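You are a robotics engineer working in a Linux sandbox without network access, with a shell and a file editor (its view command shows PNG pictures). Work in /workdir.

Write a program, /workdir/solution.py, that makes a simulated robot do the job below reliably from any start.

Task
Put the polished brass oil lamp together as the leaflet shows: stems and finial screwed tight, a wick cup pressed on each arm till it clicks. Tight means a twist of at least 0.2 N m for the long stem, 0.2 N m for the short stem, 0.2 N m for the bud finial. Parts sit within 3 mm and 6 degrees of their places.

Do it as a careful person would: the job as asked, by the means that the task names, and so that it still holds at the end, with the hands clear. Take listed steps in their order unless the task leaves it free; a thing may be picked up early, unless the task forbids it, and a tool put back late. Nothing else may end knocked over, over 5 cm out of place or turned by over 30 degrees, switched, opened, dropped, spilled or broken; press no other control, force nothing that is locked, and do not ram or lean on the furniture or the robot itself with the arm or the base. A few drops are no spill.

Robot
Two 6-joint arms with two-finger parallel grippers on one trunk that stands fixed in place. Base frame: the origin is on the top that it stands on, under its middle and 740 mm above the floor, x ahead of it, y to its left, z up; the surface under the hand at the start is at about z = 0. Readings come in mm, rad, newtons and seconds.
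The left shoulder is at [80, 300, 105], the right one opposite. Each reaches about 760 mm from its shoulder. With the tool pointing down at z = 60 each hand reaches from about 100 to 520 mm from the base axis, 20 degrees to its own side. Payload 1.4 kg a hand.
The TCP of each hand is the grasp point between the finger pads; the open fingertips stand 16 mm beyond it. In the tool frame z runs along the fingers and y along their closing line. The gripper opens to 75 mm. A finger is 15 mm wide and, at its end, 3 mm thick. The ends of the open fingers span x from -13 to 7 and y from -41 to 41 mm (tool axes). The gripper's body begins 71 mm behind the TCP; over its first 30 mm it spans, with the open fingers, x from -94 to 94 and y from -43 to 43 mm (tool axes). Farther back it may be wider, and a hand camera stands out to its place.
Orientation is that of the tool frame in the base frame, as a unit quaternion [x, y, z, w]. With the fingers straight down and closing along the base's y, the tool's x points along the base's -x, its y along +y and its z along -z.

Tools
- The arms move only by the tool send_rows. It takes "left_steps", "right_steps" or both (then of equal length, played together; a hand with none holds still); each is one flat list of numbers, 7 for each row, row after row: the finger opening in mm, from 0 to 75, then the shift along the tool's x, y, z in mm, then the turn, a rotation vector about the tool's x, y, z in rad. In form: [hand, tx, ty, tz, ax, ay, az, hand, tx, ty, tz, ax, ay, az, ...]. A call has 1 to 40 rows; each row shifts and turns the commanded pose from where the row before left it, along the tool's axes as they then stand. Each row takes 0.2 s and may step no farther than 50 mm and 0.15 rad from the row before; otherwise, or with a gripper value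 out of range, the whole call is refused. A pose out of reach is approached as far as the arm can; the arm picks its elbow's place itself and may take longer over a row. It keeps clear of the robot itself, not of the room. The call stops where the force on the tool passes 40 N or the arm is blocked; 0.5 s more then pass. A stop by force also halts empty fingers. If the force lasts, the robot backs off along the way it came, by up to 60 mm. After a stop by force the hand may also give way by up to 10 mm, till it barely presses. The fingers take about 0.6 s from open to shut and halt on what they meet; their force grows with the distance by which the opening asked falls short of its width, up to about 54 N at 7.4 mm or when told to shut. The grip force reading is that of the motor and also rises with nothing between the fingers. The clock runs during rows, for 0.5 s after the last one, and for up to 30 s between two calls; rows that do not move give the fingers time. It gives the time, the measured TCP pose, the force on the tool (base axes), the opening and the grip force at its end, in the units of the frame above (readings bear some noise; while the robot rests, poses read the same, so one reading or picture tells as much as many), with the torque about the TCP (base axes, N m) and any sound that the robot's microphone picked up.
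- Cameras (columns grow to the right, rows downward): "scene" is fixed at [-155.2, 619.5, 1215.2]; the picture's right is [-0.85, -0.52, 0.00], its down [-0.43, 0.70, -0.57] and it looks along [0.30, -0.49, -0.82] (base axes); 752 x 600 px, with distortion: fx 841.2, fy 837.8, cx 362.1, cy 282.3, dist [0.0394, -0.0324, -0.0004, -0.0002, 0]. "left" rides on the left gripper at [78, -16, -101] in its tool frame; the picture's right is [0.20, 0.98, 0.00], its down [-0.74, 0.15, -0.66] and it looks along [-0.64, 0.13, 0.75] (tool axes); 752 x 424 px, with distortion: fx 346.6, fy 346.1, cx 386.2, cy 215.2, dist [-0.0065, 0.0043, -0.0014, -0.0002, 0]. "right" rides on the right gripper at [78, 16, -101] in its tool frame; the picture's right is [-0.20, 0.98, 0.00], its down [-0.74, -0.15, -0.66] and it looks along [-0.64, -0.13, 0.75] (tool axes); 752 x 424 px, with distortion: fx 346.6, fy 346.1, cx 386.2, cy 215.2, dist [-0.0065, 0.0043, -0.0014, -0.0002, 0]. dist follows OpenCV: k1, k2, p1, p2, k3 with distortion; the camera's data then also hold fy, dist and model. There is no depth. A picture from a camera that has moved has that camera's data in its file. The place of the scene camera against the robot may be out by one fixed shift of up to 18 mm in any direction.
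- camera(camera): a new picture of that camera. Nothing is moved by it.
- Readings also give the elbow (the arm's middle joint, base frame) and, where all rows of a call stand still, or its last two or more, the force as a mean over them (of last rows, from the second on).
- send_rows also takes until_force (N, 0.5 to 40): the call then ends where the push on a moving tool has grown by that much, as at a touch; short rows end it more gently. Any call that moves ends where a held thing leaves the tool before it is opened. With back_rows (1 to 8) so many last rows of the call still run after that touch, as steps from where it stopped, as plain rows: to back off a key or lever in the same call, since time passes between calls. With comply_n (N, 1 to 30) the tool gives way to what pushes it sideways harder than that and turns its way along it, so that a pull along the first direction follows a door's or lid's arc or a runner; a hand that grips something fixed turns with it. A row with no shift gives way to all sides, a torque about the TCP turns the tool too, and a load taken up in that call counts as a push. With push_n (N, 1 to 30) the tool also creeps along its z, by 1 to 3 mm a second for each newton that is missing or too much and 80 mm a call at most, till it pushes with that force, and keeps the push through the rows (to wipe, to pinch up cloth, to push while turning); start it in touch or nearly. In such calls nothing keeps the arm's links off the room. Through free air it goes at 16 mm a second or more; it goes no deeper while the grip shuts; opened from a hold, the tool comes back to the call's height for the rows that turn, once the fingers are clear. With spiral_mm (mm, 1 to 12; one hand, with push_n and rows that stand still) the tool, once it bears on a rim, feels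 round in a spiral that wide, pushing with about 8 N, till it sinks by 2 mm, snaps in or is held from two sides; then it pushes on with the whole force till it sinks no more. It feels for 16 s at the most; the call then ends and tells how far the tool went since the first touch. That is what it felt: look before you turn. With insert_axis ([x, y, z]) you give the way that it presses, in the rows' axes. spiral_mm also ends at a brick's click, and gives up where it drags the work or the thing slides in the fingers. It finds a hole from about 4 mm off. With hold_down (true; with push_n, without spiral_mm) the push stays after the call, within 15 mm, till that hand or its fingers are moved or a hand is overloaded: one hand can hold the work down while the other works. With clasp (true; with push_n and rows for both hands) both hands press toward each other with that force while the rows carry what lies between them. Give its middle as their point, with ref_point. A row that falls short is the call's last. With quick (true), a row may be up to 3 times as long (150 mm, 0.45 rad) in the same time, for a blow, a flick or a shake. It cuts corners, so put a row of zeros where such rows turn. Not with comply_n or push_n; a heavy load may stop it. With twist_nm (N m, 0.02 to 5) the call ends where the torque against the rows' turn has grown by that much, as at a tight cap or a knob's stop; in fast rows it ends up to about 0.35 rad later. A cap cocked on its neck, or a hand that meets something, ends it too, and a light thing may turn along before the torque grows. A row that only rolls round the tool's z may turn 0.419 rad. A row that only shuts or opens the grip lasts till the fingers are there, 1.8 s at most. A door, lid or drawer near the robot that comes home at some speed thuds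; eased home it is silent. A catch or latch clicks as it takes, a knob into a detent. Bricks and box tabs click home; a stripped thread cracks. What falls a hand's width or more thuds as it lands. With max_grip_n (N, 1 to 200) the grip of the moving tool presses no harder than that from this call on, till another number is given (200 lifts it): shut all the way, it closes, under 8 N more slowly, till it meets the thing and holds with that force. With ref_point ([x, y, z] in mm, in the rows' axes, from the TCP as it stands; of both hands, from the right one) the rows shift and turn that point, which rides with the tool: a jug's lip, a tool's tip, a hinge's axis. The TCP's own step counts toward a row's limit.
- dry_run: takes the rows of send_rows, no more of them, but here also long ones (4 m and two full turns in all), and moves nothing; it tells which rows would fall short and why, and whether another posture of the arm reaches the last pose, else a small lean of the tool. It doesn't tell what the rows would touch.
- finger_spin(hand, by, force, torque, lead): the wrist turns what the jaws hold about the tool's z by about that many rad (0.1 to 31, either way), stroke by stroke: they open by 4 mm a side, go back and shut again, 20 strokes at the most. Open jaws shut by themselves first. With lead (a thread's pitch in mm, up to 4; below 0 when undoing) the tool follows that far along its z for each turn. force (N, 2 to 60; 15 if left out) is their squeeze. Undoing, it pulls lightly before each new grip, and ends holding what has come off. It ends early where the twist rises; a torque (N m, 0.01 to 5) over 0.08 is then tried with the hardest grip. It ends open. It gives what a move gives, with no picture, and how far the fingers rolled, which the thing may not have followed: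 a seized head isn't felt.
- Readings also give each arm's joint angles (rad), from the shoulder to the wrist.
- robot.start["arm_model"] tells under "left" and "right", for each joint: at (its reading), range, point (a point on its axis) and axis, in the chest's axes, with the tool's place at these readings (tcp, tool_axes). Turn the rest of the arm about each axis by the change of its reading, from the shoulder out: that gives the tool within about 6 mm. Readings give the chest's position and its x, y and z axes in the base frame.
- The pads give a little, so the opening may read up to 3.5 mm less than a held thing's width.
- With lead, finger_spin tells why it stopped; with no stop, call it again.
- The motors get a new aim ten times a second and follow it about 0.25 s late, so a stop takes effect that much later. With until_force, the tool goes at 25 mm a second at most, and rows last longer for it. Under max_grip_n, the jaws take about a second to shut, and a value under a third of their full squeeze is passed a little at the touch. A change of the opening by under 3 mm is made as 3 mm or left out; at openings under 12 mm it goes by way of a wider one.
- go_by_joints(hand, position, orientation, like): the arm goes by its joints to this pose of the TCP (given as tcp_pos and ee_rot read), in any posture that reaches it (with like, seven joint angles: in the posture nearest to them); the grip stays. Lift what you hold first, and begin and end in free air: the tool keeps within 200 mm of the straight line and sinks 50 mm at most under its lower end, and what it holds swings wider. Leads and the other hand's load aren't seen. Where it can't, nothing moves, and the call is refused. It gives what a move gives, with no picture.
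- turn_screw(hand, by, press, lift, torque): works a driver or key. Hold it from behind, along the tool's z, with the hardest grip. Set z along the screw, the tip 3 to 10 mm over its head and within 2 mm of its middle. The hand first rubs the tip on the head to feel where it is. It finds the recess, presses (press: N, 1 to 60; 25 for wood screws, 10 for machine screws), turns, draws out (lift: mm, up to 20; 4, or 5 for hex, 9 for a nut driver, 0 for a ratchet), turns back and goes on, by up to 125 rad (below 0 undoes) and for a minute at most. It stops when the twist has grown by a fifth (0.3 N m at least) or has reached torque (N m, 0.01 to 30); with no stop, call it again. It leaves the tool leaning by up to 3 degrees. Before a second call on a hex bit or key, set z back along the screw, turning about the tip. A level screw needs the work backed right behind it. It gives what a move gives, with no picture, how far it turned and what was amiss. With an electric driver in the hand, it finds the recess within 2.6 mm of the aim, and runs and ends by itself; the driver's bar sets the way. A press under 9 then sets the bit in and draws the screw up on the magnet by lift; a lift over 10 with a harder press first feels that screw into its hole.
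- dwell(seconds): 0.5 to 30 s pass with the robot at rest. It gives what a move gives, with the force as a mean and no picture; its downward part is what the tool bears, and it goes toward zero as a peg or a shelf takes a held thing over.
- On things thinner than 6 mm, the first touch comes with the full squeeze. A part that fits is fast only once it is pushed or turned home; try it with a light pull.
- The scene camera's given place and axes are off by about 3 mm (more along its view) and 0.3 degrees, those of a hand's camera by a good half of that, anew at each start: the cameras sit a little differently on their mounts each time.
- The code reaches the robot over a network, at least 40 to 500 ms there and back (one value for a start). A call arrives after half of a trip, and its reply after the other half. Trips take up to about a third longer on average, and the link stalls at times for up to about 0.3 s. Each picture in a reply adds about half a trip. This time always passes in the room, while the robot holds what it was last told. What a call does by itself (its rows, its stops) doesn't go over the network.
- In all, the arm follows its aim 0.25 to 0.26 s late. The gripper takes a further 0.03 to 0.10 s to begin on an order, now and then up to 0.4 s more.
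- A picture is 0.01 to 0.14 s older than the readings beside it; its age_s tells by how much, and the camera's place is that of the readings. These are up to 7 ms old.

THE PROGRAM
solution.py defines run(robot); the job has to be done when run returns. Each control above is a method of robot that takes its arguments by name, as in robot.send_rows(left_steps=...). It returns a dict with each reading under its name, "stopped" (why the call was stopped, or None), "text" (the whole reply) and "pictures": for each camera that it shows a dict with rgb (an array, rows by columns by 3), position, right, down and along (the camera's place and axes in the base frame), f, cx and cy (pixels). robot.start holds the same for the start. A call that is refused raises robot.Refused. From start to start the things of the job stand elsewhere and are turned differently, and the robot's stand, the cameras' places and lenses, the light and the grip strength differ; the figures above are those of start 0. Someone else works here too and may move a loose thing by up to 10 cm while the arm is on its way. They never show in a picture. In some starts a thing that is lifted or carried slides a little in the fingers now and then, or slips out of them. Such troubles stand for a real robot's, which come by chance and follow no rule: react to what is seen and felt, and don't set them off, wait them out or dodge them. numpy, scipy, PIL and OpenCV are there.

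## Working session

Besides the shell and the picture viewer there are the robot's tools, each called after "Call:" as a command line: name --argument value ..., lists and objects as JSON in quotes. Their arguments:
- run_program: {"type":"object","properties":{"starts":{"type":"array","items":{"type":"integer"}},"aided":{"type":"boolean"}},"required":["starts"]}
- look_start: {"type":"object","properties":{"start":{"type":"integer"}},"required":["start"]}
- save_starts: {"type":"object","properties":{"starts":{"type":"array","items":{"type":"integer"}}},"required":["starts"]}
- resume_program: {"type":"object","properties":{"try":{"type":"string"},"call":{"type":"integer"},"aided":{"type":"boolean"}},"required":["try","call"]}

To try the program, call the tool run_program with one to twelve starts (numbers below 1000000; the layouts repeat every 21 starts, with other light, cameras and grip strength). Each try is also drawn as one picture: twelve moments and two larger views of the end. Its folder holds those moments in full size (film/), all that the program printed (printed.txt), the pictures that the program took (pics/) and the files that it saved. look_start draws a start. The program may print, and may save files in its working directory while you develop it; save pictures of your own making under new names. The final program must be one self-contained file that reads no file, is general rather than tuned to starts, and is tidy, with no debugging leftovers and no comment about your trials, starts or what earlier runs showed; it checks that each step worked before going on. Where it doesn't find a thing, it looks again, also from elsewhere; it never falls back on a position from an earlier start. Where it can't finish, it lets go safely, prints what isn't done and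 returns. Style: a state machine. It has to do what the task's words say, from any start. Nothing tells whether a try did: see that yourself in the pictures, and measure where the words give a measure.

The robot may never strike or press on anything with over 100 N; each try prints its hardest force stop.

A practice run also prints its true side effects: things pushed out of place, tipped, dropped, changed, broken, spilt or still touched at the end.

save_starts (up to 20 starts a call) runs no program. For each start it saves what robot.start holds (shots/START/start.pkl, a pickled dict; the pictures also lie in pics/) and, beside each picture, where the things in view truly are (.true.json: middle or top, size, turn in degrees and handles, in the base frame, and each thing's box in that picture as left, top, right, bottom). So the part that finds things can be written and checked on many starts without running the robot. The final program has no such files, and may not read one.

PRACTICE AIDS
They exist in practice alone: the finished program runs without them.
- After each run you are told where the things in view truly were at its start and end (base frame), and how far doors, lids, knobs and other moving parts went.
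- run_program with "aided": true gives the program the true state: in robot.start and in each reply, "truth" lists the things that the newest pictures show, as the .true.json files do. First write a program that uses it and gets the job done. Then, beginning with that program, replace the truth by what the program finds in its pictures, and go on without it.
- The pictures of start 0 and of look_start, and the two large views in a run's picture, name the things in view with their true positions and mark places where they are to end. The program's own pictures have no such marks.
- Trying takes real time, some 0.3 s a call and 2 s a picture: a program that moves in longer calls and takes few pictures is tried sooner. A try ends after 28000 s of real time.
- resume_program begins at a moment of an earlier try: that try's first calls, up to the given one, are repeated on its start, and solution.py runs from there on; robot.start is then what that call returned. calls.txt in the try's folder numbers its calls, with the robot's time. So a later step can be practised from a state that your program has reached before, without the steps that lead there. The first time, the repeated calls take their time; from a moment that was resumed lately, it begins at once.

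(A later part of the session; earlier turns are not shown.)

```bash
cd /workdir && ls . src tools runs && wc -l src/*.py && cat src/a_base.py src/b_shapes.py
```

```text
.:
__pycache__
arm.py
dev.py
exp.py
kin.py
lamp.py
my
pics
runs
shots
solution.py
src
start0
tools
vis.py

runs:
003_start20
004_start0
005_start0
006_start0
007_start0
008_start0
009_start0
010_start0
011_start0
012_start0
013_start0
014_start0
015_start0
016_start0
017_start0
018_start0
019_start0
020_start0
021_start1
021_start11
021_start2
021_start20
021_start4
021_start8
022_start0

src:
a_base.py
b_shapes.py
c_robot.py
d_vision.py
e_world.py
f_arm.py
g_plan.py

tools:
build.py
cal0.py
cal1.py
cal2.py
cal3.py
crops.py
det.py
det2.py
edgestat.py
fake.py
hyper.py
layouts.py
ld.py
lg.py
mock.py
mont.py
rect.py
shapefit.py
track0.py
trackall.sh
zoom.py
  104 src/a_base.py
  109 src/b_shapes.py
  228 src/c_robot.py
  274 src/d_vision.py
  181 src/e_world.py
  272 src/f_arm.py
  175 src/g_plan.py
 1343 total
"""Assembles the brass oil lamp.

Outlines of the parts are fitted to the pictures. One Kalman filter holds the poses of the parts together with
the errors of the arms and the cameras, so every picture also calibrates the arm that took it. A state machine
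fetches the parts in the leaflet's order, fits each one and checks it before it goes on.

Lengths are in mm, angles in rad, poses are 4 x 4 matrices, and the table top is the plane z = 0.
"""
import itertools
from collections import Counter, namedtuple
from functools import lru_cache

import cv2
import numpy as np
from scipy.sparse.csgraph import dijkstra
from scipy.spatial import ConvexHull
from scipy.spatial.transform import Rotation

# ---------------------------------------------------------------------------------------------------- geometry

X, Y, Z = np.eye(3)
DEG = np.pi / 180
FIFTH = 2 * np.pi / 5


def norm(v):
    return np.linalg.norm(v, axis=-1)


def unit(v):
    v = np.asarray(v, float)
    return v / np.maximum(norm(v), 1e-9)[..., None]


def wrap(angle, period=2 * np.pi):
    return (angle + period / 2) % period - period / 2


def heading(v):
    return np.arctan2(v[..., 1], v[..., 0])


def towards(angle):
    return np.stack([np.cos(angle), np.sin(angle), np.zeros_like(angle)], -1)


def shift(p):
    p = np.asarray(p, float)
    T = np.zeros(p.shape[:-1] + (4, 4)) + np.eye(4)
    T[..., :3, 3] = p
    return T


def spin(axis, angle):
    """Turn about the coordinate axis "x", "y" or "z"."""
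    i, j = {"x": (1, 2), "y": (2, 0), "z": (0, 1)}[axis]
    T = np.zeros(np.shape(angle) + (4, 4)) + np.eye(4)
    T[..., i, i] = T[..., j, j] = np.cos(angle)
    T[..., j, i] = np.sin(angle)
    T[..., i, j] = -np.sin(angle)
    return T


def turn(vector):
    T = np.eye(4)
    T[:3, :3] = cv2.Rodrigues(np.asarray(vector, float))[0]
    return T


def turn_vector(T):
    return Rotation.from_matrix(T[..., :3, :3]).as_rotvec()


def inverse(T):
    return np.linalg.inv(T)


def origin(T):
    return T[..., :3, 3]


def apply(T, points):
    return np.asarray(points, float) @ np.swapaxes(T[..., :3, :3], -1, -2) + (
        origin(T) if np.ndim(points) == 1 else origin(T)[..., None, :])


def about(point, T):
    """The motion T, carried out about a point instead of the origin."""
    return shift(point) @ T @ shift(-np.asarray(point))


def tilt_of(T):
    return np.arccos(np.clip(T[..., 2, 2], -1, 1))


def attitude(yaw, pitch, lean=0.0):
    """Tool orientation: fingers down at pitch 0 and swung toward the direction yaw by a positive pitch."""
    return spin("z", yaw) @ spin("x", lean) @ spin("y", np.pi - np.asarray(pitch))


def grid(*axes):
    return [a.ravel() for a in np.meshgrid(*axes, indexing="ij")]


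# ------------------------------------------------------------------------------------------------------- parts

# Turned outlines as (radius, height), from the bottom up.
PROFILES = {
    "foot": [(74.7, 0), (74.9, 4.5), (65, 10), (57.6, 14.8), (44, 20.5), (19.1, 31.2), (21, 32), (21, 34.6),
             (3.7, 34.6), (3.7, 88.3), (2.7, 91)],
    "dish": [(40, 0), (50, 3), (58.1, 7.6), (58.1, 8.6), (11, 8.6), (12.2, 20.3)],
    "large": [(13.8, 0), (14, 0.9), (11.5, 3.5), (15.7, 6.5), (20, 11.5), (20.5, 12.7), (20.3, 15.2), (15.8, 20.9),
              (10.8, 24.7), (13.1, 28)],
    "long": [(14.8, 0), (14.8, 11.9), (8.9, 17.8), (10.9, 20.9), (9, 23.6), (8.9, 31.2), (13.4, 40.2), (13.5, 50.1),
             (3.6, 50.1), (3.6, 100), (2.4, 103)],
    "ring": [(15, 0), (15.1, 10.7), (11.5, 12.9), (12, 19), (13, 23.9)],
    "small": [(10.9, 0), (14, 3.9), (14.9, 9.8), (14.5, 14), (11.1, 19.9)],
    "short": [(13.8, 0), (13.8, 11.8), (7.8, 19.8), (9, 26.3), (12.8, 30.1), (12.8, 38.1), (3.6, 38.1), (3.6, 66.7),
              (2.5, 69.1)],
    "star": [(11, 0), (11, 17), (12, 21.5)],
    "finial": [(13.8, 0), (13.8, 12.1), (6.4, 18.1), (11.2, 24.3), (12.6, 29.8), (11.4, 34.8), (4.5, 46.7), (0.9, 54)],
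    "cup": [(11.4, 0), (11.4, 1.2), (5.5, 5), (13, 8.7), (16.6, 11.3), (17.8, 17.5), (18.8, 21.2)],
    "seat": [(5.5, 0), (8.8, 3.6), (6.9, 8.8), (9.2, 12.1), (9.5, 13.8), (2.9, 13.8), (2.8, 19.4), (2, 20.8)],
}
SPOKE = [(10.6, 5.1), (26.9, 10.4), (44.8, 4.2), (59.7, 5.7)]          # middle line of an arm of the ring
SPOKE_RADIUS = 3.0
ARM_LENGTH = 67.8                                       # from the ring's axis to a peg
# The bowl of the star dish as (mean radius, swing toward its points, height).
STAR_BOWL = [(22, 0, 0), (33, 0, 3.5), (39.6, 2.8, 11), (39.6, 2.8, 12)]

Rest = namedtuple("Rest", "tilt height")                # a way to lie on the table; height of the part's origin


def laid(pose, rest):
    """The pose nearest to the given one in which a part lies on the table in this way."""
    yaw = heading(pose[:3, 2] if 0.1 < rest.tilt < 3 else np.cos(rest.tilt) * pose[:3, 0])
    return shift([*origin(pose)[:2], rest.height]) @ spin("z", yaw) @ spin("y", rest.tilt)


def circle(radius, height, count):
    return towards(np.arange(count) * 2 * np.pi / count) * radius + height * Z


def turned(profile):
    """A turned body as a list of convex point sets."""
    profile = np.array(profile, float)
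    count = 64 if profile[:, 0].max() > 30 else 28
    edges = np.diff(profile, axis=0)
    hollow = edges[:-1, 0] * edges[1:, 1] < edges[:-1, 1] * edges[1:, 0]
    cuts = [0, *(np.flatnonzero(hollow) + 1), len(profile) - 1]
    return [np.vstack([circle(r, h, count) for r, h in profile[a:b + 1]]) for a, b in zip(cuts, cuts[1:])]


def ring_arm():
    pieces = [piece + ARM_LENGTH * X for piece in turned(PROFILES["seat"])]
    for (x0, z0), (x1, z1) in zip(SPOKE, SPOKE[1:]):
        section = apply(spin("y", np.arctan2(x1 - x0, z1 - z0)), circle(SPOKE_RADIUS, 0, 12))
        pieces.append(np.vstack([section + (x0, 0, z0), section + (x1, 0, z1)]))
    return pieces


def star_point():
    pieces = []
    for first, last, count in ((-0.5, -0.25, 3), (-0.25, 0.25, 9), (0.25, 0.5, 3)):
        a = np.linspace(first, last, count) * FIFTH
        rims = [towards(a) * (r + swing * np.cos(5 * a))[:, None] + h * Z for r, swing, h in STAR_BOWL]
        pieces.append(np.vstack(rims + [-3 * X, STAR_BOWL[-1][2] * Z - 3 * X]))
    return pieces


class Kind:
    """What is known of a part beforehand: its outline, rough cylinders (radius, bottom, top) and mass in kg."""

    def __init__(self, name, title, mass, balance, cylinders, fifth=()):
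        self.name, self.title, self.mass, self.balance = name, title, mass, balance
        self.cylinders = np.array(cylinders, float)
        self.round = not fifth
        self.pieces = turned(PROFILES[name]) + [apply(spin("z", k * FIFTH), p) for k in range(5) for p in fifth]
        points = np.vstack(self.pieces)
        section = np.unique(np.c_[norm(points[:, :2]), points[:, 2]].round(1), axis=0)
        self.radius, self.height = section.max(0)
        self.size = max(2 * self.radius, self.height)
        self.screwed = name in ("long", "short", "finial")
        self.rests = self._rests(np.vstack([section, section * (-1, 1)]))
        self.usual_rest = self.rests[1 if self.screwed else 0]

    def _rests(self, section):
        """The sides of the hull that have the centre of mass above them."""
        hull = section[ConvexHull(section).vertices]
        rests = []
        for a, b in zip(hull, np.roll(hull, -1, 0)):
            along = unit(b - a)
            if along[1] >= 0 and 3.5 < ((0, self.balance) - a) @ along < norm(b - a) - 3.5:
                rests.append(Rest(abs(heading(along)), a[0] * along[1] - a[1] * along[0]))
        if self.name in ("large", "small"):
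            rests = [Rest(0, 0), Rest(np.pi / 2, self.radius)]
        return sorted(rests)[:1 if self.name == "foot" else None]


KINDS = {kind.name: kind for kind in (
    Kind("foot", "lamp foot", 1.2, 10, [(75, 0, 12), (58, 12, 22), (36, 22, 35), (4, 35, 92)]),
    Kind("dish", "drip dish", 0.22, 5, [(58, 0, 9), (12, 9, 20)]),
    Kind("large", "large bead", 0.25, 14, [(20, 0, 28)]),
    Kind("long", "long stem", 0.28, 27, [(15, 0, 50), (4, 50, 103)]),
    Kind("ring", "five-armed ring", 0.33, 9, [(78, 0, 14), (13, 14, 24)], ring_arm()),
    Kind("small", "small bead", 0.15, 10, [(15, 0, 20)]),
    Kind("short", "short stem", 0.18, 21, [(14, 0, 38), (4, 38, 70)]),
    Kind("star", "star dish", 0.15, 7, [(42, 0, 12), (12, 12, 22)], star_point()),
    Kind("finial", "bud finial", 0.16, 20, [(14, 0, 40), (8, 40, 54)]),
    Kind("cup", "wick cup", 0.1, 12, [(11, 0, 7), (18.5, 7, 22)]),
)}
```

```bash
cd /workdir && cat src/c_robot.py src/d_vision.py
```

```text
# ------------------------------------------------------------------------------------------- the robot's build

SIDES = {"left": 1, "right": -1}
SHOULDER = np.array([20.0, 105.0])                      # out from and up along the first joint's axis
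UPPER_ARM, FOREARM, FOREARM_KINK, WRIST = 264.0, np.hypot(60, 245), np.arctan2(60, 245), 74.0
WRIST_TO_TCP = np.array([44.0, 0.0, 166.35])
JOINT_MIN = np.array([-2.0, -1.536, 0.45, -1.536, -1.45, -2.059])
JOINT_MAX = np.array([2.0, 2.059, 3.0, 1.536, 1.45, 2.059])
JOINT_REACH = np.array([420.0, 420, 320, 220, 170, 100])  # about how far the hand goes for a rad of each joint
STIFFNESS = np.array([80.0, 80, 80, 9.5, 10, 10])       # N m per rad
CAMERA_MOUNTS = {"left": shift([77.8, -16.3, -99.8]) @ turn([-0.5996, -0.4879, 1.3038]),
                 "right": shift([77.35, 16.3, -101.3]) @ turn([-0.5149, -0.6324, 1.6899])}
# Upright cylinders (x, y, radius, bottom, top): the post in the middle and the two pedestals.
STAND = np.array([(0, 0, 50, 0, 50), (0, 0, 44, 50, 110), (0, 0, 28, 110, 1000),
                  (60, 300, 58, 0, 150), (60, -300, 58, 0, 150)], float)
# Corners of a finger in the tool frame: x, z and the thickness there.
FINGER = np.array([(6, 16, 3), (-8, 16, 3), (7, -5, 11), (-20, -5, 8), (8, -47, 28), (-41, -35, 12),
                   (8, -71, 28), (-92, -71, 12)], float)


def forward(q):
    """Tool poses in the frame of the arm's base, and the places of shoulder, elbow, fourth joint and wrist."""
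    q = np.asarray(q, float)
    slopes = np.cumsum(q[..., 1:4], -1) - (0, FOREARM_KINK, 0)
    links = np.stack([np.sin(slopes), np.cos(slopes)], -1) * np.array([UPPER_ARM, FOREARM, WRIST])[:, None]
    flat = SHOULDER + np.cumsum(np.concatenate([0 * links[..., :1, :], links], -2), -2)
    joints = flat[..., :1] * towards(q[..., :1]) + flat[..., 1:] * Z
    T = spin("z", q[..., 0]) @ spin("y", slopes[..., 2]) @ spin("x", q[..., 4]) @ spin("z", q[..., 5])
    return shift(joints[..., 3, :]) @ T @ shift(WRIST_TO_TCP), joints


def backward(T):
    """Joint angles for tool poses in the frame of the arm's base; beyond its reach the elbow is stretched."""
    wrist = apply(T, -WRIST_TO_TCP)
    swing = heading(wrist)
    M = spin("z", -swing) @ T
    slope = np.arctan2(M[..., 0, 2], M[..., 2, 2]) % (2 * np.pi)
    out = norm(wrist[..., :2]) - SHOULDER[0] - WRIST * np.sin(slope)
    up = wrist[..., 2] - SHOULDER[1] - WRIST * np.cos(slope)
    bend = np.arccos(np.clip((out ** 2 + up ** 2 - UPPER_ARM ** 2 - FOREARM ** 2) / (2 * UPPER_ARM * FOREARM), -1, 1))
    shoulder = np.arctan2(out, up) - np.arctan2(FOREARM * np.sin(bend), UPPER_ARM + FOREARM * np.cos(bend))
    elbow = bend + FOREARM_KINK
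    return np.stack([swing, shoulder, elbow, slope - shoulder - elbow, -np.arcsin(np.clip(M[..., 1, 2], -1, 1)),
                     np.arctan2(M[..., 1, 0], M[..., 1, 1])], -1)


def joint_axes(q):
    """A point on each joint's axis and its direction."""
    T, joints = forward(q)
    across, fifth = towards(q[0] + np.pi / 2), (T @ spin("z", -q[5]))[:3, 0]
    return np.vstack([0 * Z, joints, joints[3]]), np.array([Z, across, across, across, fifth, T[:3, 2]])


def joint_torques(q, point, force):
    """Torques in N m that a force at a point of the hand puts on the joints."""
    pivots, axes = joint_axes(q)
    return np.cross(axes, point - pivots) @ force / 1000


def own_weight(q):
    """Rough torques of the arm's own weight."""
    T, joints = forward(q)
    masses = [(2, 1.2, joints[:2].mean(0)), (3, 1.0, joints[1:3].mean(0)), (4, 0.85, joints[2:].mean(0)),
              (6, 0.8, apply(T, [-35, 0, -95]))]
    return sum(joint_torques(q, point, -9.81 * mass * Z) * (np.arange(6) < count) for count, mass, point in masses)


@lru_cache(8)
def hand_solids(opening):
    """Fingers and palm as convex bodies, each given by its planes in the tool frame."""
    x, z, thick = FINGER.T
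    finger = np.vstack([np.c_[x, 0 * x, z], np.c_[x, thick, z]]) + opening / 2 * Y
    palm = np.array(list(itertools.product((-94, 7), (-62, 62), (-160, -67))), float)
    return [ConvexHull(points).equations for points in (finger, finger * (1, -1, 1), palm)]


@lru_cache(16)
def hand_balls(side, opening):
    """Balls (x, y, z, radius) that fill the hand, in the tool frame."""
    finger = np.array([(3, 2, 13, 3), (-5, 2, 13, 3), (2, 3.5, 4, 5), (-8, 3, 4, 5), (0, 6, -7, 7), (-15, 5, -8, 7),
                       (-2, 9, -21, 10), (-21, 6, -22, 9), (-5, 13, -38, 14), (-33, 8, -39, 11), (-6, 14, -58, 16),
                       (-32, 12, -60, 15), (-55, 8, -55, 11), (-78, 7, -68, 11)], float) + (0, opening / 2, 0, 0)
    palm = [(x, y, -84, 18) for x in (-6, -44, -80) for y in (-42, -14, 14, 42)]
    motors = [(-44, 0, z, 36) for z in (-110, -140, -170)]
    y = -16 * SIDES[side]
    camera = [(85, y, -110, 22), (55, 0.7 * y, -116, 13), (30, 0.5 * y, -116, 13), (5, 0.3 * y, -116, 14)]
    return np.vstack([finger, finger * (1, -1, 1, 1), palm, motors, camera])


LINK_BALLS, UPPER_ARM_BALLS = 13, 5


def link_balls(joints):
    """Centres and radii of balls along the upper arm, the forearm and the wrist."""
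    at = np.r_[np.linspace(0.2, 2, LINK_BALLS - 1), 2.5]
    weights = np.maximum(0, 1 - np.abs(at[:, None] - np.arange(4)))
    return weights @ joints, np.interp(at, [0, 0.8, 1.2, 1.6, 3], [42, 42, 58, 45, 38])


# ------------------------------------------------------------------------------------------------------ filter

class Belief:
    """Kalman filter over the errors of a tree of frames."""

    def __init__(self):
        self.frames = []
        self.cov = np.zeros((0, 0))

    def add(self, frame, count):
        frame.index = len(self.cov) + np.arange(count)
        self.cov = np.pad(self.cov, (0, count))
        self.frames.append(frame)

    def remove(self, frame):
        self.cov = np.delete(np.delete(self.cov, frame.index, 0), frame.index, 1)
        self.frames.remove(frame)
        for other in self.frames:
            other.index = other.index - len(frame.index) * (other.index > frame.index[0])

    def blur(self, index, sigma, keep=1.0):
        """Scales some of the errors by keep and adds new, independent ones."""
        self.cov[index] *= np.reshape(keep, (-1, 1))
        self.cov[:, index] *= keep
        self.cov[index, index] += np.square(sigma)

    def update(self, jacobian, information, pull):
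        """Takes in a measurement of jacobian @ errors, given in information form."""
        cross = self.cov @ jacobian.T
        gain = cross @ np.linalg.inv(np.eye(len(pull)) + information @ jacobian @ cross)
        self.cov -= gain @ information @ cross.T
        self.cov = (self.cov + self.cov.T) / 2
        errors = gain @ pull
        for frame in self.frames:
            frame.correct(errors[frame.index])


class Frame:
    """A pose in a parent frame. Its errors are a shift and a turn along the parent's axes."""

    def __init__(self, belief, parent, local, sigma):
        self.belief = belief
        belief.add(self, len(sigma))
        self.put(parent, local, sigma)

    def put(self, parent, local, sigma):
        self.parent, self.local = parent, local
        self.belief.blur(self.index, sigma, 0.0)

    def loosen(self, sigma):
        self.belief.blur(self.index, sigma)

    def correct(self, error):
        self.local = shift(error[:3]) @ about(origin(self.local), turn(error[3:])) @ self.local

    @property
    def pose(self):
        return self.parent.pose @ self.local if self.parent else self.local

    def own_jacobian(self, point):
        jacobian = np.eye(6)
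        jacobian[:3, 3:] = np.cross(np.eye(3), point - origin(self.local)).T
        return jacobian

    def jacobian(self, point):
        """How all errors shift a point that rides on this frame and turn the frame, in world axes."""
        if self.parent:
            jacobian, above = self.parent.jacobian(point), self.parent.pose
        else:
            jacobian, above = np.zeros((6, len(self.belief.cov))), np.eye(4)
        jacobian[:, self.index] = np.kron(np.eye(2), above[:3, :3]) @ self.own_jacobian(apply(inverse(above), point))
        return jacobian


class Hand(Frame):
    """The true tool frame. Each joint is off its reading by an offset, a give under load, play, and a remainder
    that changes as the arm moves."""

    SIGMA = np.array([[12, 12, 12, 45, 45, 40],
                      [0, 1, 1, 2, 2, 2],
                      [0, 0, 0, 3, 3, 2],
                      [1.5, 1, 1, 2, 2, 2]]) / 1000

    def __init__(self, belief, side):
        self.side = side
        self.errors = np.zeros((4, 6))
        self.read, self.terms, self.opening, self.mass = np.zeros(6), np.ones((4, 6)), 75.0, 0.0
        base = Frame(belief, None, shift([60, 300 * SIDES[side], 0]), [10, 10, 6, 0.008, 0.02, 0.002])
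        super().__init__(belief, base, np.eye(4), self.SIGMA.ravel())
        self.camera = Frame(belief, self, CAMERA_MOUNTS[side], [1.5] * 3 + [0.005] * 3)

    def terms_at(self, q):
        torque = own_weight(q) + joint_torques(q, origin(forward(q)[0]), -9.81 * self.mass * Z)
        return np.array([np.ones(6), torque, np.tanh(torque / 0.05), np.ones(6)])

    def follow(self, read, opening):
        """Takes in new readings."""
        keep = np.exp(-norm(read - self.read) / 0.5)
        self.belief.blur(self.index[-6:], self.SIGMA[-1] * np.sqrt(1 - keep ** 2), keep)
        self.errors[-1] *= keep
        self.read, self.opening, self.terms = read, opening, self.terms_at(read)
        self.local = forward(self.joints)[0]

    @property
    def joints(self):
        return self.read + (self.errors * self.terms).sum(0)

    def correct(self, error):
        self.errors += error.reshape(-1, 6)
        self.local = forward(self.joints)[0]

    def own_jacobian(self, point):
        pivots, axes = joint_axes(self.joints)
        per_joint = np.c_[np.cross(axes, point - pivots), axes].T
        return np.hstack([per_joint * term for term in self.terms])


class Part(Frame):
    """A brass part: on the table (no parent), in a hand or on the lamp. It is sure once it was seen from near."""

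    def __init__(self, belief, kind, local, sigma):
        super().__init__(belief, None, local, sigma)
        self.kind, self.sure, self.detail = kind, False, 0.0

    @property
    def centre(self):
        return apply(self.pose, self.kind.height / 2 * Z)


# ------------------------------------------------------------------------------------------------------ vision

# score: share of the visible outline that lies on an edge; shown: share of the outline that is visible;
# twist, information and pull describe the part's shift and turn against the camera, about the point centre.
Fit = namedtuple("Fit", "score shown centre twist information pull")
NO_FIT = Fit(0.0, 0.0, None, None, None, None)


def sample(image, pixels):
    flat = np.ascontiguousarray(pixels, np.float32).reshape(len(pixels), -1, 2)
    values = cv2.remap(image, flat, None, cv2.INTER_LINEAR, borderMode=cv2.BORDER_REPLICATE)
    return values.reshape(pixels.shape[:-1] + image.shape[2:])


def disc(radius):
    return cv2.getStructuringElement(cv2.MORPH_ELLIPSE, (2 * int(radius) + 1,) * 2)


def grown(mask, radius):
    return cv2.dilate(mask.astype(np.uint8), disc(radius)) > 0


def shrunk(mask, radius):
    return cv2.erode(mask.astype(np.uint8), disc(radius)) > 0


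def filled(polygons, shape):
    mask = np.zeros(shape, np.uint8)
    for polygon in polygons:
        cv2.fillConvexPoly(mask, np.round(polygon * 16).astype(np.int32), 255, cv2.LINE_8, 4)
    return mask


def moved_by(T, fit):
    return shift(fit.twist[:3]) @ about(fit.centre, turn(fit.twist[3:])) @ T


class Picture:
    """An undistorted picture, with what is brass and what is table in it, and what of the robot is in the way."""

    def __init__(self, data, camera, hands):
        self.camera, self.hands = camera, hands
        self.focal, self.middle = np.array([data["f"], data.get("fy", data["f"])]), np.array([data["cx"], data["cy"]])
        self.shape = data["rgb"].shape[:2]
        lens = np.array([[self.focal[0], 0, self.middle[0]], [0, self.focal[1], self.middle[1]], [0, 0, 1]])
        maps = cv2.initUndistortRectifyMap(lens, np.array(data.get("dist", np.zeros(5)), float), None, lens,
                                           self.shape[::-1], cv2.CV_32FC1)
        self.rgb = cv2.remap(data["rgb"].astype(np.float32), *maps, cv2.INTER_CUBIC,
                             borderMode=cv2.BORDER_REPLICATE).clip(0, 255)
        red, green, blue = cv2.split(cv2.GaussianBlur(self.rgb, (0, 0), 0.7))
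        gold = (green - blue) / (green + blue + 6)
        self.brass = np.clip((gold - 0.17) / 0.22, 0, 1) * (red > 0.95 * green)
        gleam = (green > 190) & (cv2.morphologyEx(green, cv2.MORPH_TOPHAT, np.ones((13, 13))) > 20)
        self.brass[gleam & grown(self.brass > 0.8, 5)] = 1
        self.table = ((red - green) / (red + green + 6) > 0.115) & (gold < 0.2)

    def pixels(self, points):
        return self._project(apply(inverse(self.camera.pose), points))

    def _project(self, local):
        return local[..., :2] / np.maximum(local[..., 2:], 1e-3) * self.focal + self.middle

    def inside(self, pixels, border=3):
        return ((pixels >= border) & (pixels < np.array(self.shape[::-1]) - 1 - border)).all(-1)

    def at_height(self, pixel, height):
        """The point that a pixel shows if it lies at this height."""
        eye = self.camera.pose
        ray = eye[:3, :3] @ np.r_[(pixel - self.middle) / self.focal, 1]
        return origin(eye) + ray * (height - eye[2, 3]) / min(ray[2], -1e-3)

    def detail(self, point):
        """Pixels for a millimetre at a point."""
        return self.focal[0] / max(norm(point - origin(self.camera.pose)), 60)

    def hidden(self, points, slack=1.5):
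        """Which points lie outside the picture or behind the robot."""
        eye = origin(self.camera.pose)
        rays = points - eye
        nearest = eye + rays * np.clip(-rays[:, :2] @ eye[:2] / (norm(rays[:, :2]) ** 2 + 1e-9), 0, 1)[:, None]
        hidden = ~self.inside(self.pixels(points)) | (norm(nearest[:, :2]) < STAND[2, 2]) & (nearest[:, 2] < STAND[2, 4])
        for hand in self.hands:
            own = hand.camera is self.camera
            to_tool = inverse(hand.pose)
            start, ends = apply(to_tool, eye), apply(to_tool, points)
            for planes in hand_solids(hand.opening):
                room = (slack if own else 2 * slack) - planes[:, :3] @ start - planes[:, 3]
                rate = (ends - start) @ planes[:, :3].T + 1e-9
                enter = np.where(rate < 0, room / rate, 0).max(1, initial=0)
                hidden |= enter < np.where(rate > 0, room / rate, 1).min(1, initial=1)
            if not own:
                centres, radii = link_balls(forward(hand.joints)[1])
                balls = hand_balls(hand.side, hand.opening)
                balls = balls[balls[:, 2] < -100]
                centres = np.vstack([apply(hand.parent.pose, centres), apply(hand.pose, balls[:, :3])]) - eye
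                along = np.clip(unit(rays) @ centres.T, 0, norm(rays)[:, None])
                gaps = norm(unit(rays)[:, None] * along[..., None] - centres)
                hidden |= (gaps < np.r_[radii, balls[:, 3]]).any(1)
        return hidden

    def hulls(self, kind, pose):
        """For each convex piece the corners of its outline: in the part's frame and as pixels."""
        to_camera = inverse(self.camera.pose) @ pose
        found = []
        for piece in kind.pieces:
            local = piece @ to_camera[:3, :3].T + to_camera[:3, 3]
            ahead = local[:, 2] > 12
            if ahead.sum() >= 4:
                pixels = self._project(local[ahead])
                corners = cv2.convexHull(pixels.astype(np.float32), returnPoints=False)[:, 0]
                found.append((piece[ahead][corners], pixels[corners]))
        return found

    def cover(self, parts):
        return filled([pixels for part in parts for _, pixels in self.hulls(part.kind, part.pose)], self.shape)

    def outline(self, kind, pose):
        """Points of a part's outline in the world, and the outward direction of each in the picture."""
        hulls = self.hulls(kind, pose)
        step = np.clip(1.3 * self.detail(origin(pose)), 1.5, 4)
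        points, normals = [np.zeros((0, 3))], [np.zeros((0, 2))]
        for corners, pixels in hulls:
            sides = np.roll(pixels, -1, 0) - pixels
            ends = np.cumsum(norm(sides))
            at = np.arange(step / 2, ends[-1], max(step, ends[-1] / 400))
            side = np.searchsorted(ends, at)
            back = ((ends[side] - at) / norm(sides[side]))[:, None]
            points.append(corners[side] * back + np.roll(corners, -1, 0)[side] * (1 - back))
            normals.append(unit(sides[side, ::-1] * (1, -1)))
        points, normals = apply(pose, np.vstack(points)), np.vstack(normals)
        if len(points):
            beside = self.pixels(points) + 2.2 * normals
            outer = (sample(filled([pixels for _, pixels in hulls], self.shape), beside) < 100) | ~self.inside(beside, 0)
            points, normals = points[outer], normals[outer]
        return points, normals

    def edges(self, pixels, normals, reach):
        """How far along each normal the brass ends; nan where it doesn't within reach."""
        steps = np.arange(-np.ceil(reach) - 1.5, np.ceil(reach) + 1.6, 0.5)
        brass = sample(self.brass, pixels[:, None] + steps[:, None] * normals[:, None])
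        drop = (brass[:, :-6] + brass[:, 2:-4] - brass[:, 4:-2] - brass[:, 6:]) / 2
        best = (drop * (1 - 0.3 * (steps[3:-3] / reach) ** 2)).argmax(1)
        offsets = steps[3:-3][best]
        for _ in range(2):
            across = (offsets[:, None] + np.linspace(-2, 2, 9))[..., None]
            colours = np.sqrt(sample(self.rgb, pixels[:, None] + across * normals[:, None]) + 4)
            change = colours[:, 0] - colours[:, -1]
            share = np.einsum("nkc,nc->nk", colours - colours[:, -1:], change) / (norm(change)[:, None] ** 2 + 1e-3)
            offsets = offsets + np.clip(0.65 * (share.clip(0, 1).sum(1) - 4.5), -0.7, 0.7)
        return np.where(drop[np.arange(len(best)), best] > 0.25, offsets, np.nan)

    def _slopes(self, points, centre):
        """How the pixels of points follow a shift and a turn about centre."""
        eye = self.camera.pose
        local = apply(inverse(eye), points)
        rows = eye[:3, :2].T - local[:, :2, None] / local[:, 2:, None] * eye[:3, 2]
        rows = rows * self.focal[:, None] / local[:, 2:, None]
        return np.concatenate([rows, np.cross((points - centre)[:, None], rows)], -1)

    def _best_shift(self, pixels, normals, spread, tolerance):
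        """The shift of a whole outline, likely under the covariance spread, that puts it best on the edges."""
        span = [np.arange(-np.ceil(s), np.ceil(s) + 1) * tolerance for s in 3.5 * np.sqrt(np.diag(spread)) / tolerance]
        shifts = np.stack(grid(*span), -1)
        some = slice(None, None, 1 + len(pixels) // 100)
        at, across = pixels[some] + shifts[:, None], tolerance * normals[some]
        contrast = (sample(self.brass, at - across) - sample(self.brass, at + across)).mean(1)
        return shifts[np.argmax(contrast - 0.01 * (shifts @ np.linalg.inv(spread) * shifts).sum(1))]

    def fit(self, kind, pose, cov, others=None):
        """Fits a part's outline, given the covariance of its pose against the camera and what others cover."""
        centre = apply(pose, kind.height / 2 * Z)
        detail = self.detail(centre)
        points, normals = self.outline(kind, pose)
        if len(points) < 12:
            return NO_FIT
        shown = ~self.hidden(points)
        if others is not None:
            shown &= sample(others, self.pixels(points) + 2.5 * normals) == 0
        if shown.sum() < 12:
            return NO_FIT
        points, normals = points[shown], normals[shown]

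        slopes = self._slopes(points, centre)
        common = slopes.mean(0)
        spread = common @ cov @ common.T + np.eye(2)
        bending = np.einsum("ni,nij->nj", normals, slopes - common)
        reach = np.clip(2.5 * np.sqrt((bending @ cov * bending).sum(1).mean()), 2.5, 25)
        tolerance = max(1.5, reach / 3, np.sqrt(spread.max()) / 10)
        twist = cov @ common.T @ np.linalg.solve(spread, self._best_shift(self.pixels(points), normals, spread, tolerance))

        noise = np.hypot(0.4, 0.15 * detail)
        for reach in np.r_[np.geomspace(reach + tolerance, 2.5, 4), 2.5]:
            now = apply(shift(twist[:3]) @ about(centre, turn(twist[3:])), points)
            visible = ~self.hidden(now)
            offsets = self.edges(self.pixels(now), normals, reach)
            found = np.isfinite(offsets) & visible
            rows = np.einsum("ni,nij->nj", normals[found], self._slopes(now[found], centre + twist[:3]))
            wanted = offsets[found] + rows @ twist
            for width in (reach, reach / 2, max(2 * noise, reach / 4)):
                weights = 0.2 / max(noise, width / 3) ** 2 / (1 + ((wanted - rows @ twist) / width) ** 2) ** 2
                information, pull = rows.T * weights @ rows, rows.T * weights @ wanted
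                twist = cov @ np.linalg.solve(np.eye(6) + information @ cov, pull)
        if visible.sum() < 12:
            return NO_FIT
        score = (np.abs(wanted - rows @ twist) < 3 * noise).sum() / visible.sum()

        sight = centre - origin(self.camera.pose)
        floor = np.diag([(0.1 + 0.2 / detail) ** 2] * 3 + [0.004 ** 2] * 3)
        floor[:3, :3] += np.outer(sight, sight) * ((0.15 + 0.4 / detail) / (2 * kind.radius)) ** 2
        damping = np.linalg.inv(np.eye(6) + information @ floor)
        return Fit(score, shown.mean() * visible.mean(), centre, twist, damping @ information, damping @ pull)

    def marks(self, kind, pose):
        """From -1 to 1: whether the end of a part that faces the camera shows its dark hole or its pale wick."""
        facing = unit(origin(self.camera.pose) - origin(pose)) @ pose[:3, 2]
        wick = kind.name == "cup" and facing > 0
        points = apply(pose, circle(2, 17 if wick else kind.height * (facing > 0), 6))
        if abs(facing) < 0.35 or facing > 0 and (kind.screwed or kind.name == "foot") or self.hidden(points).any():
            return 0.4 * (kind.screwed or kind.name == "foot")
        around = sample(self.rgb, self.pixels(points.mean(0) + circle(8.5, 0, 8) @ pose[:3, :3].T))
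        _, green, blue = sample(self.rgb, self.pixels(points)).T
        if wick:
            return np.clip((np.median(blue / (green + 5)) - 0.62) / 0.12, -1, 1)
        return np.clip((0.68 - green.min() / (np.median(around[:, 1]) + 1)) / 0.2, -1, 1)

    def recognise(self, blob, others, kinds, dropped):
        """The part on the table that explains a blob of brass best, as (quality, kind, pose, shown). Only the
        kinds that have been dropped are likely to lie in an unusual way."""
        rows, columns = np.nonzero(blob)
        middle = np.array([columns.mean(), rows.mean()])
        half = 1.1 * max(np.ptp(rows), np.ptp(columns)) + 8
        zoom = 48 / half
        window = np.stack(np.meshgrid(np.arange(96), np.arange(96)), -1) / zoom + middle - half
        free = others == 0
        mine, brass, table = (sample(m.astype(np.float32), window)
                              for m in (blob, blob | (self.brass > 0.5) & free, self.table & ~blob & free))
        guesses = []
        for kind in kinds:
            for rest in kind.rests:
                lying = 0.1 < rest.tilt < 3
                for yaw in np.arange(24) * 15 * DEG if lying else [0] if kind.round else np.arange(12) * 6 * DEG:
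                    pose = shift(rest.height * Z) @ spin("z", yaw) @ spin("y", rest.tilt)
                    balance = apply(pose, kind.balance * Z)
                    place = self.at_height(middle, balance[2])
                    if not 0.6 < kind.size * self.detail(place) / (half - 8) < 3.5 - 1.5 * (not lying):
                        break
                    pose = shift(place - balance) @ pose
                    shape = filled([(p - middle + half) * zoom for _, p in self.hulls(kind, pose)], (96, 96))
                    left, top, width, height = cv2.boundingRect(shape)
                    if not width:
                        continue
                    shape = cv2.GaussianBlur(shape, (3, 3), 0)[top:top + height, left:left + width] / np.float32(255)
                    own, both, wrong = (cv2.matchTemplate(m, shape ** 2, cv2.TM_CCORR) for m in (mine, brass, table))
                    unseen = (shape ** 2).sum() - both - wrong
                    _, overlap, _, at = cv2.minMaxLoc(both / (both + mine.sum() - own + wrong + 0.2 * unseen))
                    found = self.at_height(middle + (np.array(at) - (left, top)) / zoom, balance[2])
                    pose = shift(found - place) @ pose
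                    odd = 0 if rest is kind.usual_rest else 0.01 if kind in dropped else 0.13
                    guesses.append((overlap - odd, overlap, odd, (kind, rest), pose))
        best, tried = (0.0, None, None, 0.0), Counter()
        for _, overlap, odd, (kind, rest), pose in sorted(guesses, key=lambda guess: -guess[0]):
            tried[kind, rest] += 1
            if overlap < 0.3 or len(tried) > 7 or tried[kind, rest] > (4 if kind in dropped else 2) or odd > 1.1 - best[0]:
                continue
            for wide in (1.0, 0.4):
                fit = self.fit(kind, pose, np.diag([4 * wide, 4 * wide, 2, 0.02, 0.02, 0.12 * wide]) ** 2, others)
                if fit.score > 0:
                    pose = moved_by(pose, fit)
            quality = (fit.score + np.sqrt(overlap)) / 2 + 0.1 * self.marks(kind, pose) - odd
            if quality > best[0]:
                best = (quality, kind, pose, fit.shown)
        return best
```

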